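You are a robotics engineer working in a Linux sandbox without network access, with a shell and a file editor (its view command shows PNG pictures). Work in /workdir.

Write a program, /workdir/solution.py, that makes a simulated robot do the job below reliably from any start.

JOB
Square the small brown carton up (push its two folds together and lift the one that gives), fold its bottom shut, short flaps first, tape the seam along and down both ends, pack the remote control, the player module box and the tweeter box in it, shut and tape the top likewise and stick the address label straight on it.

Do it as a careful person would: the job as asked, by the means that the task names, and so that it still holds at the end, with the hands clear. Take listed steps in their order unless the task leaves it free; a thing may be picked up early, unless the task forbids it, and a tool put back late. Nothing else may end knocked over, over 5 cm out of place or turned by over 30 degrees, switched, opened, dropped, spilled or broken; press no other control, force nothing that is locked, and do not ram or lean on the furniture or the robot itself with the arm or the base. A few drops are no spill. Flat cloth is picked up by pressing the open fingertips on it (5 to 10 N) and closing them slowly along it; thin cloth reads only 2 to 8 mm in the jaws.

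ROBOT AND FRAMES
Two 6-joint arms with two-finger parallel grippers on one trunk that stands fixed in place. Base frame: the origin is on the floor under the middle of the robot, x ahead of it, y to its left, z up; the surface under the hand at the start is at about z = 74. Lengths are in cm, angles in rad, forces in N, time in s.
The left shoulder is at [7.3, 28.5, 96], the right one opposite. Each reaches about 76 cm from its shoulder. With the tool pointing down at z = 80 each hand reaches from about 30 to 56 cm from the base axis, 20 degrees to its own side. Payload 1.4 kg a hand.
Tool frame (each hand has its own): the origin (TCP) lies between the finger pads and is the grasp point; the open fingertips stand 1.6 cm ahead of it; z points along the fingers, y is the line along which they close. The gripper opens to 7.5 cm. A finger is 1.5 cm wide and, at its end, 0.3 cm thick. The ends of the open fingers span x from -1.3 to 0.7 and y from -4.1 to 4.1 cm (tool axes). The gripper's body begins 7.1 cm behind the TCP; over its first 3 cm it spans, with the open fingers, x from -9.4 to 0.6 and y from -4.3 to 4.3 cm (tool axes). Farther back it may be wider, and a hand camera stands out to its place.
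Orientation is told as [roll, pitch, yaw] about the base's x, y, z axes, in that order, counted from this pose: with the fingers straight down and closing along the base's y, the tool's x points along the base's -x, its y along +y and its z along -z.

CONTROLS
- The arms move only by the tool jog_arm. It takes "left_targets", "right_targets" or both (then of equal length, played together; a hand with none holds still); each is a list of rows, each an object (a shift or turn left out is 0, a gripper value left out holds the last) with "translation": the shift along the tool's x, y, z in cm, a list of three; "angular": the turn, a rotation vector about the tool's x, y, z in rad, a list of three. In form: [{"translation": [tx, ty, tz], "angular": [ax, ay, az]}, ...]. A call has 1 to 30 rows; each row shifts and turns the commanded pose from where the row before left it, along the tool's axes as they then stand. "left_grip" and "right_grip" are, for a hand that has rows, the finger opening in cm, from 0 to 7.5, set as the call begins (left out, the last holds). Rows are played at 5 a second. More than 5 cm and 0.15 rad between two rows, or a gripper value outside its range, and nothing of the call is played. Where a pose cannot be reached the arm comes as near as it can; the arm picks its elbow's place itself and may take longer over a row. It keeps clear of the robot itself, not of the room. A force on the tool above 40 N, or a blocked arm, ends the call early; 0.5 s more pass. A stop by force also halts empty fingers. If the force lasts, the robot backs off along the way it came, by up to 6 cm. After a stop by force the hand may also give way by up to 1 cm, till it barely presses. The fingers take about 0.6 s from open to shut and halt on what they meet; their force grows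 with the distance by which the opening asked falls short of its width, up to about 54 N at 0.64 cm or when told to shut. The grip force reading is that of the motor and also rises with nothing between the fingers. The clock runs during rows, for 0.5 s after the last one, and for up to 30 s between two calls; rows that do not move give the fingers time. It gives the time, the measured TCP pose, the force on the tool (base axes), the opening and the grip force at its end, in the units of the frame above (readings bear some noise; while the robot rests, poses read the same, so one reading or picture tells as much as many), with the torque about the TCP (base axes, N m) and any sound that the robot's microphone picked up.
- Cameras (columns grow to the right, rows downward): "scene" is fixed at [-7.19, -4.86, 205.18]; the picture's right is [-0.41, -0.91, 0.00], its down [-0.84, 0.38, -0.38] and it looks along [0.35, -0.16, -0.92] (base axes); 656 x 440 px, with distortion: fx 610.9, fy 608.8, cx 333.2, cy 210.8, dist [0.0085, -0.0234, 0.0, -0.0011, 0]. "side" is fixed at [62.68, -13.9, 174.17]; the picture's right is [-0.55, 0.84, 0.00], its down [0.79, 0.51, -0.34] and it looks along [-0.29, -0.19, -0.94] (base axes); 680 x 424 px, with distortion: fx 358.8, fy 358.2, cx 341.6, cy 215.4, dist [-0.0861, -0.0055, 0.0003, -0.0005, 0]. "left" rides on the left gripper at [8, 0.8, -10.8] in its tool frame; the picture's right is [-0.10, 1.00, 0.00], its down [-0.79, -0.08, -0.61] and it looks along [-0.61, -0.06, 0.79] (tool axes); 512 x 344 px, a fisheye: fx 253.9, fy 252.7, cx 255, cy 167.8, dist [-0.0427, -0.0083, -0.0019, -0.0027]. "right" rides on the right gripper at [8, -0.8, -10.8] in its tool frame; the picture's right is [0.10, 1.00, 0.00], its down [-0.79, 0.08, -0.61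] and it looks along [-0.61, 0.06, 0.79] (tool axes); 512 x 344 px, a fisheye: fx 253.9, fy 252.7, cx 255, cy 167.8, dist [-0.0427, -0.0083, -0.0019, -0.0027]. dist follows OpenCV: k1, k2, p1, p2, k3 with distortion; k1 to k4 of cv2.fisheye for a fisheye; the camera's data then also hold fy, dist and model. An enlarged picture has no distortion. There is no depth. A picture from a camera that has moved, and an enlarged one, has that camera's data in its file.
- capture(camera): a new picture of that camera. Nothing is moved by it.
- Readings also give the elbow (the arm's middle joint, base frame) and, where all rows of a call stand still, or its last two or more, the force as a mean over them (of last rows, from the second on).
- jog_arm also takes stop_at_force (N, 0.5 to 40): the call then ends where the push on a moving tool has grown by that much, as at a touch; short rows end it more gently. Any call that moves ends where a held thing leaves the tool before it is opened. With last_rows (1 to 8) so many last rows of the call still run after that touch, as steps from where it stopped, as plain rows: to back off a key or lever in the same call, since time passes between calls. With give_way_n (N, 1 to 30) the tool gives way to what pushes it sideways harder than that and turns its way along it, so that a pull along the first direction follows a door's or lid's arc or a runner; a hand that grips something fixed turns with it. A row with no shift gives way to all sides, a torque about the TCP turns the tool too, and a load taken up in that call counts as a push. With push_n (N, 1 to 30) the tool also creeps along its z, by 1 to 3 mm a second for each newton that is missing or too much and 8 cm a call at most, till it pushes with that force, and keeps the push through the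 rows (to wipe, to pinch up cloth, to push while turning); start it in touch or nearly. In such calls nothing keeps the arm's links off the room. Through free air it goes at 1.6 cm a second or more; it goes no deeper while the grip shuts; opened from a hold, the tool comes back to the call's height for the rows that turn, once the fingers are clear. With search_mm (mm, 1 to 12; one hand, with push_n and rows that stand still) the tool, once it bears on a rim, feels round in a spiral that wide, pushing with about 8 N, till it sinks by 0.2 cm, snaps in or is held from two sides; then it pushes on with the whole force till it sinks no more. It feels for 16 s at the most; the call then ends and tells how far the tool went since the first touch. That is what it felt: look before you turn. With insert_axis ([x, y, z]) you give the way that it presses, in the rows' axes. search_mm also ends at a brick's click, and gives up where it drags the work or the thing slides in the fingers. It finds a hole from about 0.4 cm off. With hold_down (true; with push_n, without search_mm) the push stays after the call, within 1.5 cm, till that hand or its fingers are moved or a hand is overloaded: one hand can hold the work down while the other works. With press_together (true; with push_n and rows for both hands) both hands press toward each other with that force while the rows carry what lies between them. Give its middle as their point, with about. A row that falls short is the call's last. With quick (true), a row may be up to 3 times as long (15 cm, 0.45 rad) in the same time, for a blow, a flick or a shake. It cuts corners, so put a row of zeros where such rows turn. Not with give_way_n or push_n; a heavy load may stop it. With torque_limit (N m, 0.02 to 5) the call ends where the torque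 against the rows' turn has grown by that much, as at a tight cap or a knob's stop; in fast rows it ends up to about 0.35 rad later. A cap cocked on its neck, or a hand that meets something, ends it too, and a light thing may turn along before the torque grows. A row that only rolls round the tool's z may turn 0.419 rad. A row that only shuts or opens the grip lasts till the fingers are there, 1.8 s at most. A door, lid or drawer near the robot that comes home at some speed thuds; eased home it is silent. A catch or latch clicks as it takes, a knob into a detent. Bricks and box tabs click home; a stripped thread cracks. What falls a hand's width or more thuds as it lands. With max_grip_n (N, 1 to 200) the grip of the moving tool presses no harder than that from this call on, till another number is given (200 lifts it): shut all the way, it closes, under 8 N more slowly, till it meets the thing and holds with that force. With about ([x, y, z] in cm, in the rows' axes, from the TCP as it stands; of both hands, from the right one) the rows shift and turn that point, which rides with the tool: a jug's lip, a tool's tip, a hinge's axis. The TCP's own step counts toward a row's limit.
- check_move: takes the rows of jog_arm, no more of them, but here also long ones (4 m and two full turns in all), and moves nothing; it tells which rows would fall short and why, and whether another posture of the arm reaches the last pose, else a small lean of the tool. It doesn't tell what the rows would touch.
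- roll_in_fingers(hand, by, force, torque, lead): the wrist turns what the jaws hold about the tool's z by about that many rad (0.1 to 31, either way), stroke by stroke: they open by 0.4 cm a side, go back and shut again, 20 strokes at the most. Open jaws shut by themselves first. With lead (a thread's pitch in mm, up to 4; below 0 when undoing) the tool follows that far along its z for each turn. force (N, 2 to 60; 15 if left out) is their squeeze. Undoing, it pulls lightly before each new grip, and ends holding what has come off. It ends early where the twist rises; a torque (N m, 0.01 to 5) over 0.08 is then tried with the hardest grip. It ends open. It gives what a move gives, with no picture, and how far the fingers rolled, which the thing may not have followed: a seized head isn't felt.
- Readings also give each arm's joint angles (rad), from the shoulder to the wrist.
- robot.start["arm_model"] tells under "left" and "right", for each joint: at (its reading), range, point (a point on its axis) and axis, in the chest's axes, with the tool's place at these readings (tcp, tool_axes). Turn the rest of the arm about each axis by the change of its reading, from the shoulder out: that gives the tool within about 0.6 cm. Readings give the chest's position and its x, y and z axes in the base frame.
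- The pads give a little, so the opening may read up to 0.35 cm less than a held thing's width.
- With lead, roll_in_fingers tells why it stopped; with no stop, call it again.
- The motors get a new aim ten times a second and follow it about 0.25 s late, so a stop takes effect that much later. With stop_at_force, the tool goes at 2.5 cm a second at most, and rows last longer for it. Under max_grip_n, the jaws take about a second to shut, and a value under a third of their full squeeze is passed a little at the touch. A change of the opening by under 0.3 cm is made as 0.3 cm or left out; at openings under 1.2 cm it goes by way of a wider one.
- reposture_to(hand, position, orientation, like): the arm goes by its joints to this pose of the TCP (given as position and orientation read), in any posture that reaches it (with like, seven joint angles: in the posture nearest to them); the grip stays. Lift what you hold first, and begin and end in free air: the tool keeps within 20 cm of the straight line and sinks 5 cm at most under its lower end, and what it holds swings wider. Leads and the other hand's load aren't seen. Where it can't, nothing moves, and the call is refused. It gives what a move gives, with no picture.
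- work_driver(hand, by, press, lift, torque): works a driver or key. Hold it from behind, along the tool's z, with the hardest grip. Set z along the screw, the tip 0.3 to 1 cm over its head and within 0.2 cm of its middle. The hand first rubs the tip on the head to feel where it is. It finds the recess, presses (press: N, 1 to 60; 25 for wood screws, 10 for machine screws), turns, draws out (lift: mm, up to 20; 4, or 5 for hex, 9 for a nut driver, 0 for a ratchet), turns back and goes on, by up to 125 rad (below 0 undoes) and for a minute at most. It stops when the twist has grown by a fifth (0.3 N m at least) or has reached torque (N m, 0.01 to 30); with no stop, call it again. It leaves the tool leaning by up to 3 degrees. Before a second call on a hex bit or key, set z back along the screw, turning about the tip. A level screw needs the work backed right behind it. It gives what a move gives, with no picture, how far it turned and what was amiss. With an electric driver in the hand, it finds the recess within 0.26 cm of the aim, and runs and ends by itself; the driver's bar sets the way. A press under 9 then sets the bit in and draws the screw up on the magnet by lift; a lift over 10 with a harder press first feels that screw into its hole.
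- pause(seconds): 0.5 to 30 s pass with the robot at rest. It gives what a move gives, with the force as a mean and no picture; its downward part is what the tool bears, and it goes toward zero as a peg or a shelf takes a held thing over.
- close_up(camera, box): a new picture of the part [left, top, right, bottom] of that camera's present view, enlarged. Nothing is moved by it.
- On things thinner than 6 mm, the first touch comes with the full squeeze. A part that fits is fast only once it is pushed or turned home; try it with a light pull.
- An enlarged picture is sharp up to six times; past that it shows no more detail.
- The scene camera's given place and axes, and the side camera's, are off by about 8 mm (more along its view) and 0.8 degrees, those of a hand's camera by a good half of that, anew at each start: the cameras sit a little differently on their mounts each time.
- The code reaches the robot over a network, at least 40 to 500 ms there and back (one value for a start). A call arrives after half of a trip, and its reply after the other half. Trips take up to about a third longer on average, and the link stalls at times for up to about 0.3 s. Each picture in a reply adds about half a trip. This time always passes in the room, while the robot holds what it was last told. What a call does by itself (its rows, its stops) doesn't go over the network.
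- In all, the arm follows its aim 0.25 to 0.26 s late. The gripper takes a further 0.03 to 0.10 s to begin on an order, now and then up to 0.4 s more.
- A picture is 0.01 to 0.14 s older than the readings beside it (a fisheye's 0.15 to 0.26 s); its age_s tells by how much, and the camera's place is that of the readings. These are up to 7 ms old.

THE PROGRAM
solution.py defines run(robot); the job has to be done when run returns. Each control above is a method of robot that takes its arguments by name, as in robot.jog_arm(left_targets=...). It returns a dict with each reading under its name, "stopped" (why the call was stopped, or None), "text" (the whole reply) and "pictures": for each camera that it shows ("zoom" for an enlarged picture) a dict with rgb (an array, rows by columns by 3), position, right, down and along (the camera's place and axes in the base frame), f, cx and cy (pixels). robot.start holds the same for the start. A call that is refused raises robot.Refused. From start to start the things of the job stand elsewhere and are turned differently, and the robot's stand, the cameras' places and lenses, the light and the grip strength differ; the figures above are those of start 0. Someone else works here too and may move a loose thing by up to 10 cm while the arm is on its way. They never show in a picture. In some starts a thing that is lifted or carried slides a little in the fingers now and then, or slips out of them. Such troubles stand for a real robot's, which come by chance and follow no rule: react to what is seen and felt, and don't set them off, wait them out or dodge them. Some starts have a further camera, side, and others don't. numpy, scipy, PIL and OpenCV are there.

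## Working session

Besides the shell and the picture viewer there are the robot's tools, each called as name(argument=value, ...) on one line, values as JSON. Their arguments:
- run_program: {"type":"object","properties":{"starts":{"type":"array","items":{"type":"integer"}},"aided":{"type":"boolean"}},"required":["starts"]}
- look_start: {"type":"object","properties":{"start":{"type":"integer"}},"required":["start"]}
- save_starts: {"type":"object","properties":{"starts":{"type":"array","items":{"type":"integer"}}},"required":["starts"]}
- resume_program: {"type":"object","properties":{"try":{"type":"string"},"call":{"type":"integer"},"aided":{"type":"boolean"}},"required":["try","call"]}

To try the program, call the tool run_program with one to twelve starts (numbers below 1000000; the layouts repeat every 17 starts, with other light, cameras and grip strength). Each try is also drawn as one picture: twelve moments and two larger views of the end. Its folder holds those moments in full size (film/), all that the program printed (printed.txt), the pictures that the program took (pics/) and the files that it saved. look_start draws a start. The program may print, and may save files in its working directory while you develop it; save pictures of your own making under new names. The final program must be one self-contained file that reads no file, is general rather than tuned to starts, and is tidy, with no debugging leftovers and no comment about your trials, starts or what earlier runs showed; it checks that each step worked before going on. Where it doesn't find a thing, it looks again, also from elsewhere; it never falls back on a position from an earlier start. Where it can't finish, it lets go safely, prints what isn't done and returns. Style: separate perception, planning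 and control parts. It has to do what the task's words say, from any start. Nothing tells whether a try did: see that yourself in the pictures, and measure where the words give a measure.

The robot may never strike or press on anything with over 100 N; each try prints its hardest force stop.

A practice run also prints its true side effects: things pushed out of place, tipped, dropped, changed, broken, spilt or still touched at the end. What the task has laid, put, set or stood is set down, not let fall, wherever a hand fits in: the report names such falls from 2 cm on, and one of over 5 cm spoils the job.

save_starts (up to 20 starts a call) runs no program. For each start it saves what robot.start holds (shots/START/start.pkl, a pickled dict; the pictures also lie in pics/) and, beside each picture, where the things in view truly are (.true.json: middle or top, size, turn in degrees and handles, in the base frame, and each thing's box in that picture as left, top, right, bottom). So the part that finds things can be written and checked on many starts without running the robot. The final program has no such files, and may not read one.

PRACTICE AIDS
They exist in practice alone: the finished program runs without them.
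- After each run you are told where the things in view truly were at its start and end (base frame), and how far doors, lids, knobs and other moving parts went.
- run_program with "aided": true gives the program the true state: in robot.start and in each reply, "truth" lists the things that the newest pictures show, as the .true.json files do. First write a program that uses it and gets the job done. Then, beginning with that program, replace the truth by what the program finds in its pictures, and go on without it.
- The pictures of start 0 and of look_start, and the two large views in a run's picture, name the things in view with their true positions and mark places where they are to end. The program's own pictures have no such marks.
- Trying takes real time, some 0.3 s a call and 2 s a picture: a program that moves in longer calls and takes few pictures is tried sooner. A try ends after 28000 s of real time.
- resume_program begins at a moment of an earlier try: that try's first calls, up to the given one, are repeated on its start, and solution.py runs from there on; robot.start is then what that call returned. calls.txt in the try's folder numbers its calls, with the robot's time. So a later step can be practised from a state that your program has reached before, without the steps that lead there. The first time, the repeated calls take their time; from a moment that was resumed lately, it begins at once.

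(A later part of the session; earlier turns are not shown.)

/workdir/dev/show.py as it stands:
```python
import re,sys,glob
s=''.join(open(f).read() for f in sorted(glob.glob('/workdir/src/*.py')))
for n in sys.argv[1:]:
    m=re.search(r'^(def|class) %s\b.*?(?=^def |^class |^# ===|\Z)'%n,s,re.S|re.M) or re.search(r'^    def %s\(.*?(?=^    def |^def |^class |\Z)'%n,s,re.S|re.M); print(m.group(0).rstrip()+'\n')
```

```bash
cd /workdir && ls && wc -l src/*.py && ls runs | tail -20
```

```text
dev
pics
runs
shots
solution.py
src
start0
tmp
   164 src/a_geometry.py
   316 src/b_models.py
   164 src/c1_pictures.py
   115 src/c2_search.py
   200 src/c3_fit.py
    69 src/c4_eyes.py
   253 src/c5_things.py
   189 src/d1_planning.py
   528 src/d2_plans.py
   242 src/d3_places.py
   236 src/e_control.py
   232 src/f_work.py
    37 src/g1_survey.py
   108 src/g2_things.py
   185 src/g3_carton.py
   192 src/g4_tape.py
    96 src/g5_pack.py
    52 src/h_run.py
  3378 total
083_start313
083_start314
083_start315
083_start316
083_start317
083_start318
083_start319
083_start321
084_start320
084_start323
084_start325
084_start326
084_start327
084_start328
084_start329
084_start330
084_start331
084_start338
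084_start345
084_start347
```

```bash
cd /workdir && python3 dev/show.py tuck spread spreading push square_up
```

```text
def tuck(work):
    """Fold the short flaps in. The right hand stays on them; the stages of its plan are returned."""
    arms, world = work.arms, work.world
    short = work.approach('carton', tucking)
    work.play(short, lower=.4)
    arms.push(short['fold'], 4.5)
    work.play(short, ease=.4)
    arms.move({RIGHT: short['leave'][RIGHT]}, .6)
    world.carton = replace(world.carton, shear=QUARTER)
    work.check_flaps({LEFT_END: 1.8, RIGHT_END: 1.08})
    holder = work.plan(holding(world.carton))
    for _ in range(3):
        arms.move(holder['ready'], grips={RIGHT: WIDE_OPEN})
        work.play(holder, fold=.35)
        work.expect({RIGHT_END: QUARTER})
        aside = apply(inverse(world.carton.foot) @ arms.pose(RIGHT), TIP)[0]
        if abs(aside) < .5:
            break
        displace(holder, RIGHT, at(rotate(world.carton.foot, -aside * X)))
    arms.move({LEFT: short['leave'][LEFT]}, .6)
    world.carton = world.carton.folded({LEFT_END: QUARTER})
    return holder

def spread(work, flaps):
    """Straighten two opposite flaps, if one leans into the mouth."""
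    world = work.world
    for _ in range(3):
        if max(world.carton.flaps[flap] for flap in flaps) > .15:
            stages = work.approach('carton', partial(spreading, flaps=flaps), partial(spreading, flaps=flaps[::-1]))
            work.foresee(world.carton.folded(dict.fromkeys(flaps, 0)), world.carton)
            work.play(stages, lower=.4)
            work.arms.push(stages['bend'], 2.5)
            work.play(stages, leave=.5)
            world.carton = read_flaps(world, work.judge())

def spreading(carton, flaps):
    """From inside, a fingertip of each hand bends one of two opposite flaps outward, so far that it springs back upright."""
    yaw, tilt, lean = grid(span(-.8, .8, .4), span(-.3, .6, .15), [0, .3, .6])
    ways = {}
    for (hand, side), flap in zip(SIDE.items(), flaps):
        postures = attitude(carton.foot) @ posture(QUARTER, tilt, side * lean) @ turn(Z, yaw + side * QUARTER * (flap % 2 == 0))

        def aim(angle, force=0., off=0.):
            face = carton.hinges()[flap] @ turn(X, -angle)
            inward = unit(rotate(face, Y) * [1, 1, 0])
            return pushing(touch(apply(face, vec(0, CARD / 2, FLAP)) + off * inward - 1.8 * Z, inward, postures), -force * inward)

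        start = carton.flaps[flap]
        last = -.15 - .5 * np.clip(start, 0, .6)
        ways[hand] = Ways(0, -abs(yaw) - 3 * abs(tilt) - lean, ready=[raised(aim(start, off=1.8).pose, 5)], lower=[aim(start, off=1.8)],
                          bend=[aim(angle, 1) for angle in np.linspace(start, last, 4)[1:]],
                          leave=[aim(0, off=1), raised(aim(0, off=1.5).pose, 5)])
    return ways

    def push(self, ways, force):
        """Go through aims whose wrenches are those for one newton, with the force that it takes to keep up with them.

        The force is a first guess. The hands give up where the greatest one does not do.
        """
        for aims in zip(*ways.values()):
            aims = dict(zip(ways, aims))
            for _ in range(4):
                self.move({hand: [Aim(aim.pose, force * aim.wrench)] for hand, aim in aims.items()}, .3)
                lag = -sum(self.miss(hand) @ aim.wrench[:3] for hand, aim in aims.items())
                give = sum(deflection(hand, self.joints(hand), aim.wrench) ** 2 @ JOINT_STIFFNESS for hand, aim in aims.items())
                force = np.clip(force + np.clip(.7 * lag / give, -2, 2), 1, 12)
                if lag < .4 * len(aims):
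                    break
            if force == 12 and lag > 1.5:
                return

def square_up(work):
    world = work.world

    def sheared(shear):
        return replace(world.carton, shear=shear).placed(lower_wall(world.carton) @ shift(WIDTH / 2 * np.cos(shear)))

    for attempt in range(10):
        if abs(world.carton.shear - QUARTER) < .06:
            return
        if world.carton.shear < .3:
            if work.room(squeezing(world.carton), 'carton', *GOODS) < -1:
                make_room(work)
            stages = work.approach('carton', partial(squeezing, higher=(0, .12, -.12)[attempt % 3]))
            work.foresee(sheared(.5), sheared(FLAT))
            work.play(stages, lower=.25, pinch=.15, squeeze=.5)
            if attempt:
                work.play(stages, strain=.5)
            work.play(stages, lift=.25, leave=.4)
        else:
            stages = work.approach('carton', bending)
            work.foresee(sheared(1.5), sheared(1), world.carton)
            work.play(stages, lower=.5, push=.35, clear=.8, bend=.35)
            time.sleep(3)
            work.play(stages, leave=.35)
        work.judge()
    raise Trouble('the carton does not stay square')
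```

```bash
cd /workdir && cat src/g3_carton.py src/h_run.py src/f_work.py
```

```text
# =============================================================================
# The job: squaring the carton up and turning it
# =============================================================================

FLAP_GRIP, CREASE_GRIP = 20, 30


def drag(work, stages):
    """Friction holds the hands back, so they go on by as much as they fall short."""
    work.play(stages, touch=.25, slide=.4)
    for hand in stages['slide']:
        displace(stages, hand, at(work.arms.miss(hand) * [-.8, -.8, 0]))
    work.arms.move({hand: aims[-1:] for hand, aims in stages['slide'].items()}, .4)
    work.play(stages, leave=.6)


def make_room(work):
    """Choose where to work, move aside the goods that lie there, and slide the flat carton into reach."""
    world = work.world
    work.spot, work.bed = work_spot(work.calibration, world)
    goal = squaring_spot(work.calibration, world, work.spot)
    zone, moved = squaring_zone(world.carton, goal) + work_zone(work.spot), []
    room = work.room(squeezing(world.carton.placed(goal)), 'carton', *GOODS)
    for attempt in range(10):
        crowding = in_the_way(world, zone, moved)
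        apart, turned = distance(world.carton.foot, goal)
        if crowding:
            moved.append(min(crowding, key=lambda name: norm(origin(world.places[name]) - SHOULDER[LEFT])))
            set_aside(work, moved[-1], zone)
            continue
        if apart < 2.5 and turned < .12 and (attempt > 6 or work.room(squeezing(world.carton), 'carton', *GOODS) > min(room - .6, .3)):
            return
        halfway = at(origin(blend(world.carton.foot, goal, .6))) @ attitude(world.carton.foot)
        stages = work.approach('carton', lambda carton: dragging(carton, goal), lambda carton: dragging(carton, halfway, [RIGHT]))
        work.review()
        if not in_the_way(world, zone, moved):
            drag(work, stages)
            world.carton = world.carton.placed(goal if LEFT in stages['slide'] else halfway)
            work.look('carton')
    raise Trouble('the flat carton does not come to its place')


def square_up(work):
    world = work.world

    def sheared(shear):
        return replace(world.carton, shear=shear).placed(lower_wall(world.carton) @ shift(WIDTH / 2 * np.cos(shear)))

    for attempt in range(10):
        if abs(world.carton.shear - QUARTER) < .06:
            return
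        if world.carton.shear < .3:
            if work.room(squeezing(world.carton), 'carton', *GOODS) < -1:
                make_room(work)
            stages = work.approach('carton', partial(squeezing, higher=(0, .12, -.12)[attempt % 3]))
            work.foresee(sheared(.5), sheared(FLAT))
            work.play(stages, lower=.25, pinch=.15, squeeze=.5)
            if attempt:
                work.play(stages, strain=.5)
            work.play(stages, lift=.25, leave=.4)
        else:
            stages = work.approach('carton', bending)
            work.foresee(sheared(1.5), sheared(1), world.carton)
            work.play(stages, lower=.5, push=.35, clear=.8, bend=.35)
            time.sleep(3)
            work.play(stages, leave=.35)
        work.judge()
    raise Trouble('the carton does not stay square')


def pinch_flaps(work, force, *hands):
    if not .15 < work.arms.shut(force, *hands) < 1:
        raise Trouble('the jaws miss a flap')


def raise_up(work):
    """Turn the lying carton by a quarter onto the work spot."""
    bring(work, raising_spot(work.calibration, work.world, work.spot))
    stages = work.approach('carton', *(partial(raising, goal=work.spot, hand=hand) for hand in HANDS))
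    hand, = stages['reach']
    work.foresee(work.world.carton.rolled().placed(work.spot), work.world.carton)
    work.play(stages, reach=.5)
    pinch_flaps(work, FLAP_GRIP, hand)
    work.play(stages, swing=.6)
    work.arms.grip({hand: 1.6})
    work.play(stages, settle=.3)
    work.arms.grip({hand: 4.5})
    work.play(stages, leave=.6)
    work.judge()


def lay_down(work):
    """Turn the upright carton by a quarter."""
    centre(work)
    stages = work.approach('carton', partial(tipping, goal=work.bed))
    lying = work.world.carton.rolled().placed(work.bed)
    work.foresee(lying, work.world.carton, lying.rolled().placed(work.bed @ shift(y=7)))
    work.play(stages, pinch=.3, swing=.5, lower=.3, leave=.4)
    work.judge()


def stand_up(work):
    """Turn the carton by quarters, its near side going up, until it stands with an open mouth on top."""
    world = work.world
    for _ in range(6):
        if not world.carton.upright:
            raise_up(work)
        elif world.carton.flaps[NEAR] > NEARLY_SHUT:
            lay_down(work)
        else:
            return
    raise Trouble('the carton does not stand up')


def true_up(work):
    """Make the upright tube square again, since handling lets it spring back."""
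    world = work.world
    for _ in range(3):
        if work.room(truing(world.carton, work.spot), 'carton') < 0:
            centre(work)
        stages = work.approach('carton', partial(truing, goal=work.spot))
        work.foresee(replace(world.carton, shear=QUARTER).placed(work.spot), world.carton)
        work.play(stages, lower=.6)
        pinch_flaps(work, FLAP_GRIP, *HANDS)
        work.play(stages, twist=.3)
        work.arms.grip(dict.fromkeys(HANDS, 3))
        work.play(stages, leave=.7)
        work.judge()
        if abs(world.carton.shear - QUARTER) < .07:
            return
    raise Trouble('the carton does not stand square')


def spread(work, flaps):
    """Straighten two opposite flaps, if one leans into the mouth."""
    world = work.world
    for _ in range(3):
        if max(world.carton.flaps[flap] for flap in flaps) > .15:
            stages = work.approach('carton', partial(spreading, flaps=flaps), partial(spreading, flaps=flaps[::-1]))
            work.foresee(world.carton.folded(dict.fromkeys(flaps, 0)), world.carton)
            work.play(stages, lower=.4)
            work.arms.push(stages['bend'], 2.5)
            work.play(stages, leave=.5)
            world.carton = read_flaps(world, work.judge())


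def slide(work, goal, *plans, enough=1.):
    stages, carton = work.approach('carton', *plans, enough=enough), work.world.carton
    work.foresee(*map(carton.placed, blend(carton.foot, goal, [1, .67, .33, 0])))
    work.play(stages, touch=.4, slide=.45, leave=.6)
    work.judge()


def bring(work, goal):
    """Slide the carton to a place, in as many strokes as it takes. Where its walls cannot be got at, it is dragged by its top."""
    for _ in range(4):
        carton = work.world.carton
        apart, turned = distance(carton.foot, goal)
        if apart < 2.5 and turned < .12:
            return
        way, room = swerving(carton, goal, work.world.obstacles('carton', *GOODS))
        plans = [partial(sliding, goal=way[end], quarters=quarters, via=way[1:end:2]) for end in (11, 7, 5, 3)
                 for quarters in ((0, 1, -1) if carton.upright and turned > .5 else (0,))]
        if (carton.is_shut or not carton.upright) and all(work.room(plan(carton), 'carton', *GOODS) < -.8 for plan in plans):
            plans += [partial(dragging, goal=way[end], hands=hands) for hands in (HANDS, [RIGHT], [LEFT]) for end in (9, 5)]
        slide(work, goal, *plans, enough=min(room - 1, 1))


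def centre(work):
    bring(work, work.spot)


def turn_about(work):
    """Turn the shut carton end for end, in strokes."""
    world = work.world
    for _ in range(8):
        turned = wrap(world.carton.yaw - heading(work.spot) - QUARTER) + QUARTER
        if turned >= np.pi - .3:
            world.carton = replace(world.carton, yaw=wrap(world.carton.yaw + np.pi))
            return
        goal, quarters = turning_stroke(work.calibration, world, work.spot, turned)
        slide(work, goal, partial(sliding, goal=goal, quarters=quarters))
    raise Trouble('the carton does not turn')


# =============================================================================
# The job: its steps in their order
# =============================================================================

def stand_clear(work):
    work.look_around(dict.fromkeys(HANDS, origin(work.world.carton.top)))


STEPS = (('find the things', survey),
         ('make room', make_room),
         ('square the carton up', square_up),
         ('stand it bottom up', stand_up),
         ('shut the bottom and tape it from one end', seal),
         ('turn it end for end', turn_about),
         ('tape the bottom from the other end', seal),
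         ('stand it on its bottom', stand_up),
         *((f'pack the {name}', partial(pack, name=name)) for name in BERTHS),
         ('shut the top and tape it from one end', seal),
         ('turn it end for end', turn_about),
         ('tape the top from the other end', seal),
         ('stick the label on', stick_label),
         ('take the hands clear', stand_clear))
ATTEMPTS = 7


def persist(work, step):
    """Do a step; after trouble, let go and take it up again. Returns the last trouble if it cannot be done."""
    work.immovable = set()
    for _ in range(ATTEMPTS):
        try:
            work.review()
            if work.outcomes:
                work.judge()
            step(work)
            return None
        except Trouble as trouble:
            last = trouble
        for _ in range(3):
            with suppress(Trouble):
                let_go(work)
                break
    return last


def run(robot):
    work = Work(robot)
    for number, (_, step) in enumerate(STEPS):
        if trouble := persist(work, step):
            print(f'Stopped because {trouble}. Not done: ' + '; '.join(what for what, _ in STEPS[number:]) + '.')
            return


# =============================================================================
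# The job: seeing, planning and moving put together
# =============================================================================

class Work:
    def __init__(self, robot):
        self.calibration = Calibration()
        self.arms = Arms(robot, self.calibration)
        self.eyes = Eyes(robot, self.arms, self.calibration)
        self.world = World()
        self.spot = self.bed = self.gun_home = self.gun_stand = self.label_hold = None
        self.outcomes, self.immovable = [], set()

    def choose(self, ways, *without):
        """The numbers of the best ways, and their room. A single hand also keeps clear of the other one."""
        others = None if len(ways) == 2 else self.arms.balls(OTHER[next(iter(ways))])
        return choose(self.calibration, ways, self.world.obstacles(*without), others)

    def room(self, ways, *without):
        return choose(self.calibration, ways, self.world.obstacles(*without))[1]

    def plan(self, ways):
        """The stages of the best ways to work on the carton."""
        return chosen(ways, self.choose(ways, 'carton')[0])

    def approach(self, name, *plans, busy=False, enough=1.):
        """Take the hands to where the first plan with enough room begins, and see that the thing is still there.

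        Returns the plan's stages. A hand that has no part in it makes way, unless it is busy.
        """
        def made(plan):
            return plan(self.world.carton if name == 'carton' else self.world.places[name])

        for _ in range(5):
            rated = []
            for plan in plans:
                ways = made(plan)
                rated.append((*(self.choose(ways, name) if busy else choose(self.calibration, ways, self.world.obstacles(name))), plan))
                if rated[-1][1] > enough:
                    break
            numbers, room, plan = max(rated, key=lambda rating: rating[1])
            ways, before = made(plan), self.world.place(name)
            if room < .5 and not busy and not self.arms.loads and make_way(self, name, ways):
                continue
            if room < -1.5:
                raise Trouble(f'the hands have no room at the {name}')
            self.go_to(ways, numbers, busy)
            self.look(name, stay=busy)
            apart, turned = distance(before, self.world.place(name))
            if apart < 2.5 and turned < .25:
                stages = chosen(made(plan), numbers)
                if apart + 10 * turned > .7:
                    self.arms.move(stages['ready'])
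                return stages
        raise Trouble(f'the {name} does not stay in its place')

    def go_to(self, ways, numbers, busy=False):
        """Take the hands to the first poses of these ways."""
        goals = {hand: ways[hand].poses[number, 0] for hand, number in numbers.items()}
        grips = {hand: ways[hand].opening for hand in ways if hand not in self.arms.loads}
        if len(ways) == 1 and not busy:
            (hand, number), = numbers.items()
            arm = self.calibration.arm(hand)
            joints, swept = arm.solve(ways[hand].poses[number])[0], np.tile(np.pad(ways[hand].swept[::7], [(0, 0), (0, 1)]), 2)
            for coming in (joints[:1], np.linspace(self.arms.joints(hand), joints[0], 6)):
                needed = np.vstack([*arm.balls(np.vstack([coming, joints]), WIDE_OPEN), swept])
                if ball_gaps(self.arms.balls(OTHER[hand]), needed).min() < 6 + len(coming):
                    goals[OTHER[hand]] = self.view(OTHER[hand], origin(goals[hand]), 38, others=needed + [0, 0, 0, 4 + len(coming)] * 2)
                if self.routes(goals, grips):
                    break
        self.travel(goals, grips)

    def play(self, stages, **paces):
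        for name, pace in paces.items():
            self.arms.move(stages[name], pace)

    def release(self, hand, place, opening):
        """Open the jaws, and note where their load is left."""
        name = self.arms.loads.pop(hand).name
        self.world.held.discard(name)
        self.world.places[name] = place
        self.arms.aims[hand] = Aim(self.arms.aims[hand].pose)
        self.arms.grip({hand: opening})

    def regard(self, hand):
        """See how its load now lies in a hand."""
        load = self.arms.loads[hand]
        load.pose = fit_held(load.name, load.pose, *self.eyes.take(hand), self.calibration)
        return load

    def routes(self, goals, grips):
        """Clear routes of the hands to poses: one move for both if they can go together, else one for each, or none."""
        arms, obstacles = self.arms, self.world.obstacles()
        openings = {hand: max(arms.opening(hand), grips.get(hand, 0)) for hand in HANDS}

        def balls(hand, joints):
            return self.calibration.arm(hand).balls(joints, openings[hand], arms.load_balls(hand))

        def routed(hand, others):
            arm = self.calibration.arm(hand)
            goal = np.clip(arm.solve(goals[hand])[0], JOINT_LOW, JOINT_HIGH)
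            return route(arm, arms.joints(hand), goal, openings[hand], arms.load_balls(hand), obstacles, balls(OTHER[hand], others))

        for first in goals:
            second = OTHER[first]
            routes = {first: routed(first, arms.joints(second))}
            if routes[first] is not None and second in goals:
                routes[second] = routed(second, routes[first][-1])
            if any(way is None for way in routes.values()):
                continue
            if second in goals:
                together = in_step(routes)
                gaps = ball_gaps(*(balls(hand, np.linspace(way[:-1], way[1:], 20)) for hand, way in together.items())).min(-1)
                if gaps.min() > min(3, gaps[0, 0] - .3, gaps[-1, -1] - .3):
                    return [{hand: way[1:] for hand, way in together.items()}]
                if ball_gaps(balls(first, routes[first][-1]), balls(second, routes[second][0])).min() < min(2, gaps[-1, -1] - .3):
                    continue
            return [{hand: way[1:]} for hand, way in routes.items()]
        return []

    def travel(self, goals, grips=None):
        """Take the hands through free air to poses."""
        grips = grips or {}
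        moves = self.routes(goals, grips)
        if not moves:
            raise Trouble('there is no clear way for the hands')
        for ways in moves:
            self.arms.follow(ways, .55 if self.arms.loads.keys() & ways else 1., {hand: grips[hand] for hand in grips.keys() & ways})

    def view(self, hand, target, far, liking=lambda joints: 0, others=None):
        """A pose from which the hand's camera sees a point, or if need be a nearer one, clear of other balls or else of the other arm."""
        poses = viewing(target, far * np.array([.9, 1.05, 1.2, 1.5, 2]), span(.6, 1.5, .15),
                        bearing(hand, target) + span(-1.4, 1.4, .35), span(-1, 1, .5))
        joints = self.calibration.arm(hand).solve(poses)[0]
        eyes, screens = apply(poses, Calibration.LENS), self.world.obstacles('carton') + TRUNK
        hidden = np.mean([screens.hide(target + vec(aside, 0, 8), eyes) for aside in (-5, 0, 5)], 0)
        remote = np.maximum(norm(eyes - target) / far - 1.2, 0)
        ways = Ways(WIDE_OPEN, liking(joints) - stride(joints, self.arms.joints(hand)) / 80 - 6 * hidden - 12 * remote,
                    load=self.arms.load_balls(hand), slack=np.full(HAND_BALLS, -2.), look=[poses])
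        others = self.arms.balls(OTHER[hand]) if others is None else others
        numbers, room = choose(self.calibration, {hand: ways}, self.world.obstacles(), others)
        beyond = (target - SHOULDER[hand] - 35 * X) * [1, 1, 0]
        if room < -.5 and norm(beyond) > 30:
            return self.view(hand, target - 15 * unit(beyond), far, liking, others)
        return poses[numbers[hand]]

    def look_around(self, targets=None, far=38):
        """Pictures from all cameras, with those of the hands on a point each, by default on either side of the table."""
        targets = targets or {LEFT: apply(self.world.table, vec(20, 22)), RIGHT: apply(self.world.table, vec(88, 22))}
        left, arm = self.view(LEFT, targets[LEFT], far, others=np.array([[30, -50, 105, 22.] * 2])), self.calibration.arm(LEFT)
        right = self.view(RIGHT, targets[RIGHT], far, others=arm.balls(arm.solve(left)[0], WIDE_OPEN))
        self.travel({LEFT: left, RIGHT: right})
        return self.eyes.take(*HANDS, *self.eyes.fixed)

    def peer(self, target, direction):
        """Pictures of a point, with the right hand's camera in this direction from it."""
        def liking(joints):
            return 15 * unit(apply(tool_pose(RIGHT, joints), Calibration.LENS) - target) @ unit(direction)

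        self.travel({RIGHT: self.view(RIGHT, target, 30, liking)})
        return self.eyes.watch(target, 25)

    def watch(self, name):
        middle = origin(self.world.carton.middle if name == 'carton' else self.world.places[name])
        return self.eyes.watch(middle, 25 if name == 'carton' else 20)

    def sight(self, name, pictures, within=NEARBY):
        return recognise(self.world, name, pictures, self.calibration, within)

    def glance(self, name, within=NEARBY):
        return self.sight(name, self.watch(name), within)

    def review(self):
        """See whether any of the loose things has been moved."""
        pictures = self.eyes.take(*self.eyes.fixed)
        for name in (GUN, *GOODS):
            if name in self.world.places.keys() - self.world.held:
                self.sight(name, pictures)

    def look(self, name, stay=False):
        """See where a thing is now. Unless the hands have to stay, they look from elsewhere if need be."""
        if self.glance(name) or stay:
            return
        pictures = self.look_around(dict.fromkeys(HANDS, origin(self.world.place(name))), 32)
        if not self.sight(name, pictures):
            self.world.lost |= {name} & {GUN, *GOODS}
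            self.seek(name, pictures)

    def seek(self, name, pictures):
        """Find a thing anywhere on the table, in these pictures or in further ones from other places."""
        tries = [{hand: apply(self.world.table, vec(52 + SIDE[hand] * aside, deep)) for hand in HANDS}
                 for aside, deep in ((25, 30), (10, 18), (40, 12))]
        further = (self.look_around(targets, 32) for targets in tries)
        if not self.sight(name, pictures, ANYWHERE) and not any(self.sight(name, views, ANYWHERE) for views in further):
            raise Trouble(f'the {name} is nowhere to be seen')

    def foresee(self, *outcomes):
        """Note the states in which the next moves may leave the carton, the intended one first."""
        self.outcomes = outcomes

    def judge(self):
        """See which of the foreseen states the carton is in, and return the pictures that show it."""
        world, outcomes = self.world, self.outcomes or [self.world.carton]
        world.carton, target = outcomes[0], origin(outcomes[0].middle)
        pictures = self.eyes.watch(target, 25)
        for attempt in range(3):
            if attempt == 2:
                pictures = self.look_around(dict.fromkeys(HANDS, target))
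            carton, estimate = find_carton(world, outcomes, pictures, self.calibration, (0, NEARBY + 4, ANYWHERE)[attempt])
            if estimate.support > .45 - .05 * attempt:
                world.carton, self.calibration.errors, self.outcomes = carton, estimate.errors, []
                return pictures
        raise Trouble('the carton is not as expected')

    def expect(self, angles):
        """See where the carton is, now that these flaps are folded, and return the pictures that show it."""
        world = self.world
        world.carton, pictures = world.carton.folded(angles), self.watch('carton')
        if not recognise(world, 'carton', pictures, self.calibration):
            raise Trouble('the carton is not as expected')
        return pictures

    def check_flaps(self, angles):
        """See that the carton is in its place, with these flaps folded about so far, and return the angles that show."""
        world, pictures = self.world, self.expect(angles)
        seen = read_flaps(world, pictures)
        if any(seen.flaps[flap] < min(angle, QUARTER) - .3 for flap, angle in angles.items()):
            world.carton = seen
            raise Trouble('a flap does not fold')
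        return seen.flaps
```

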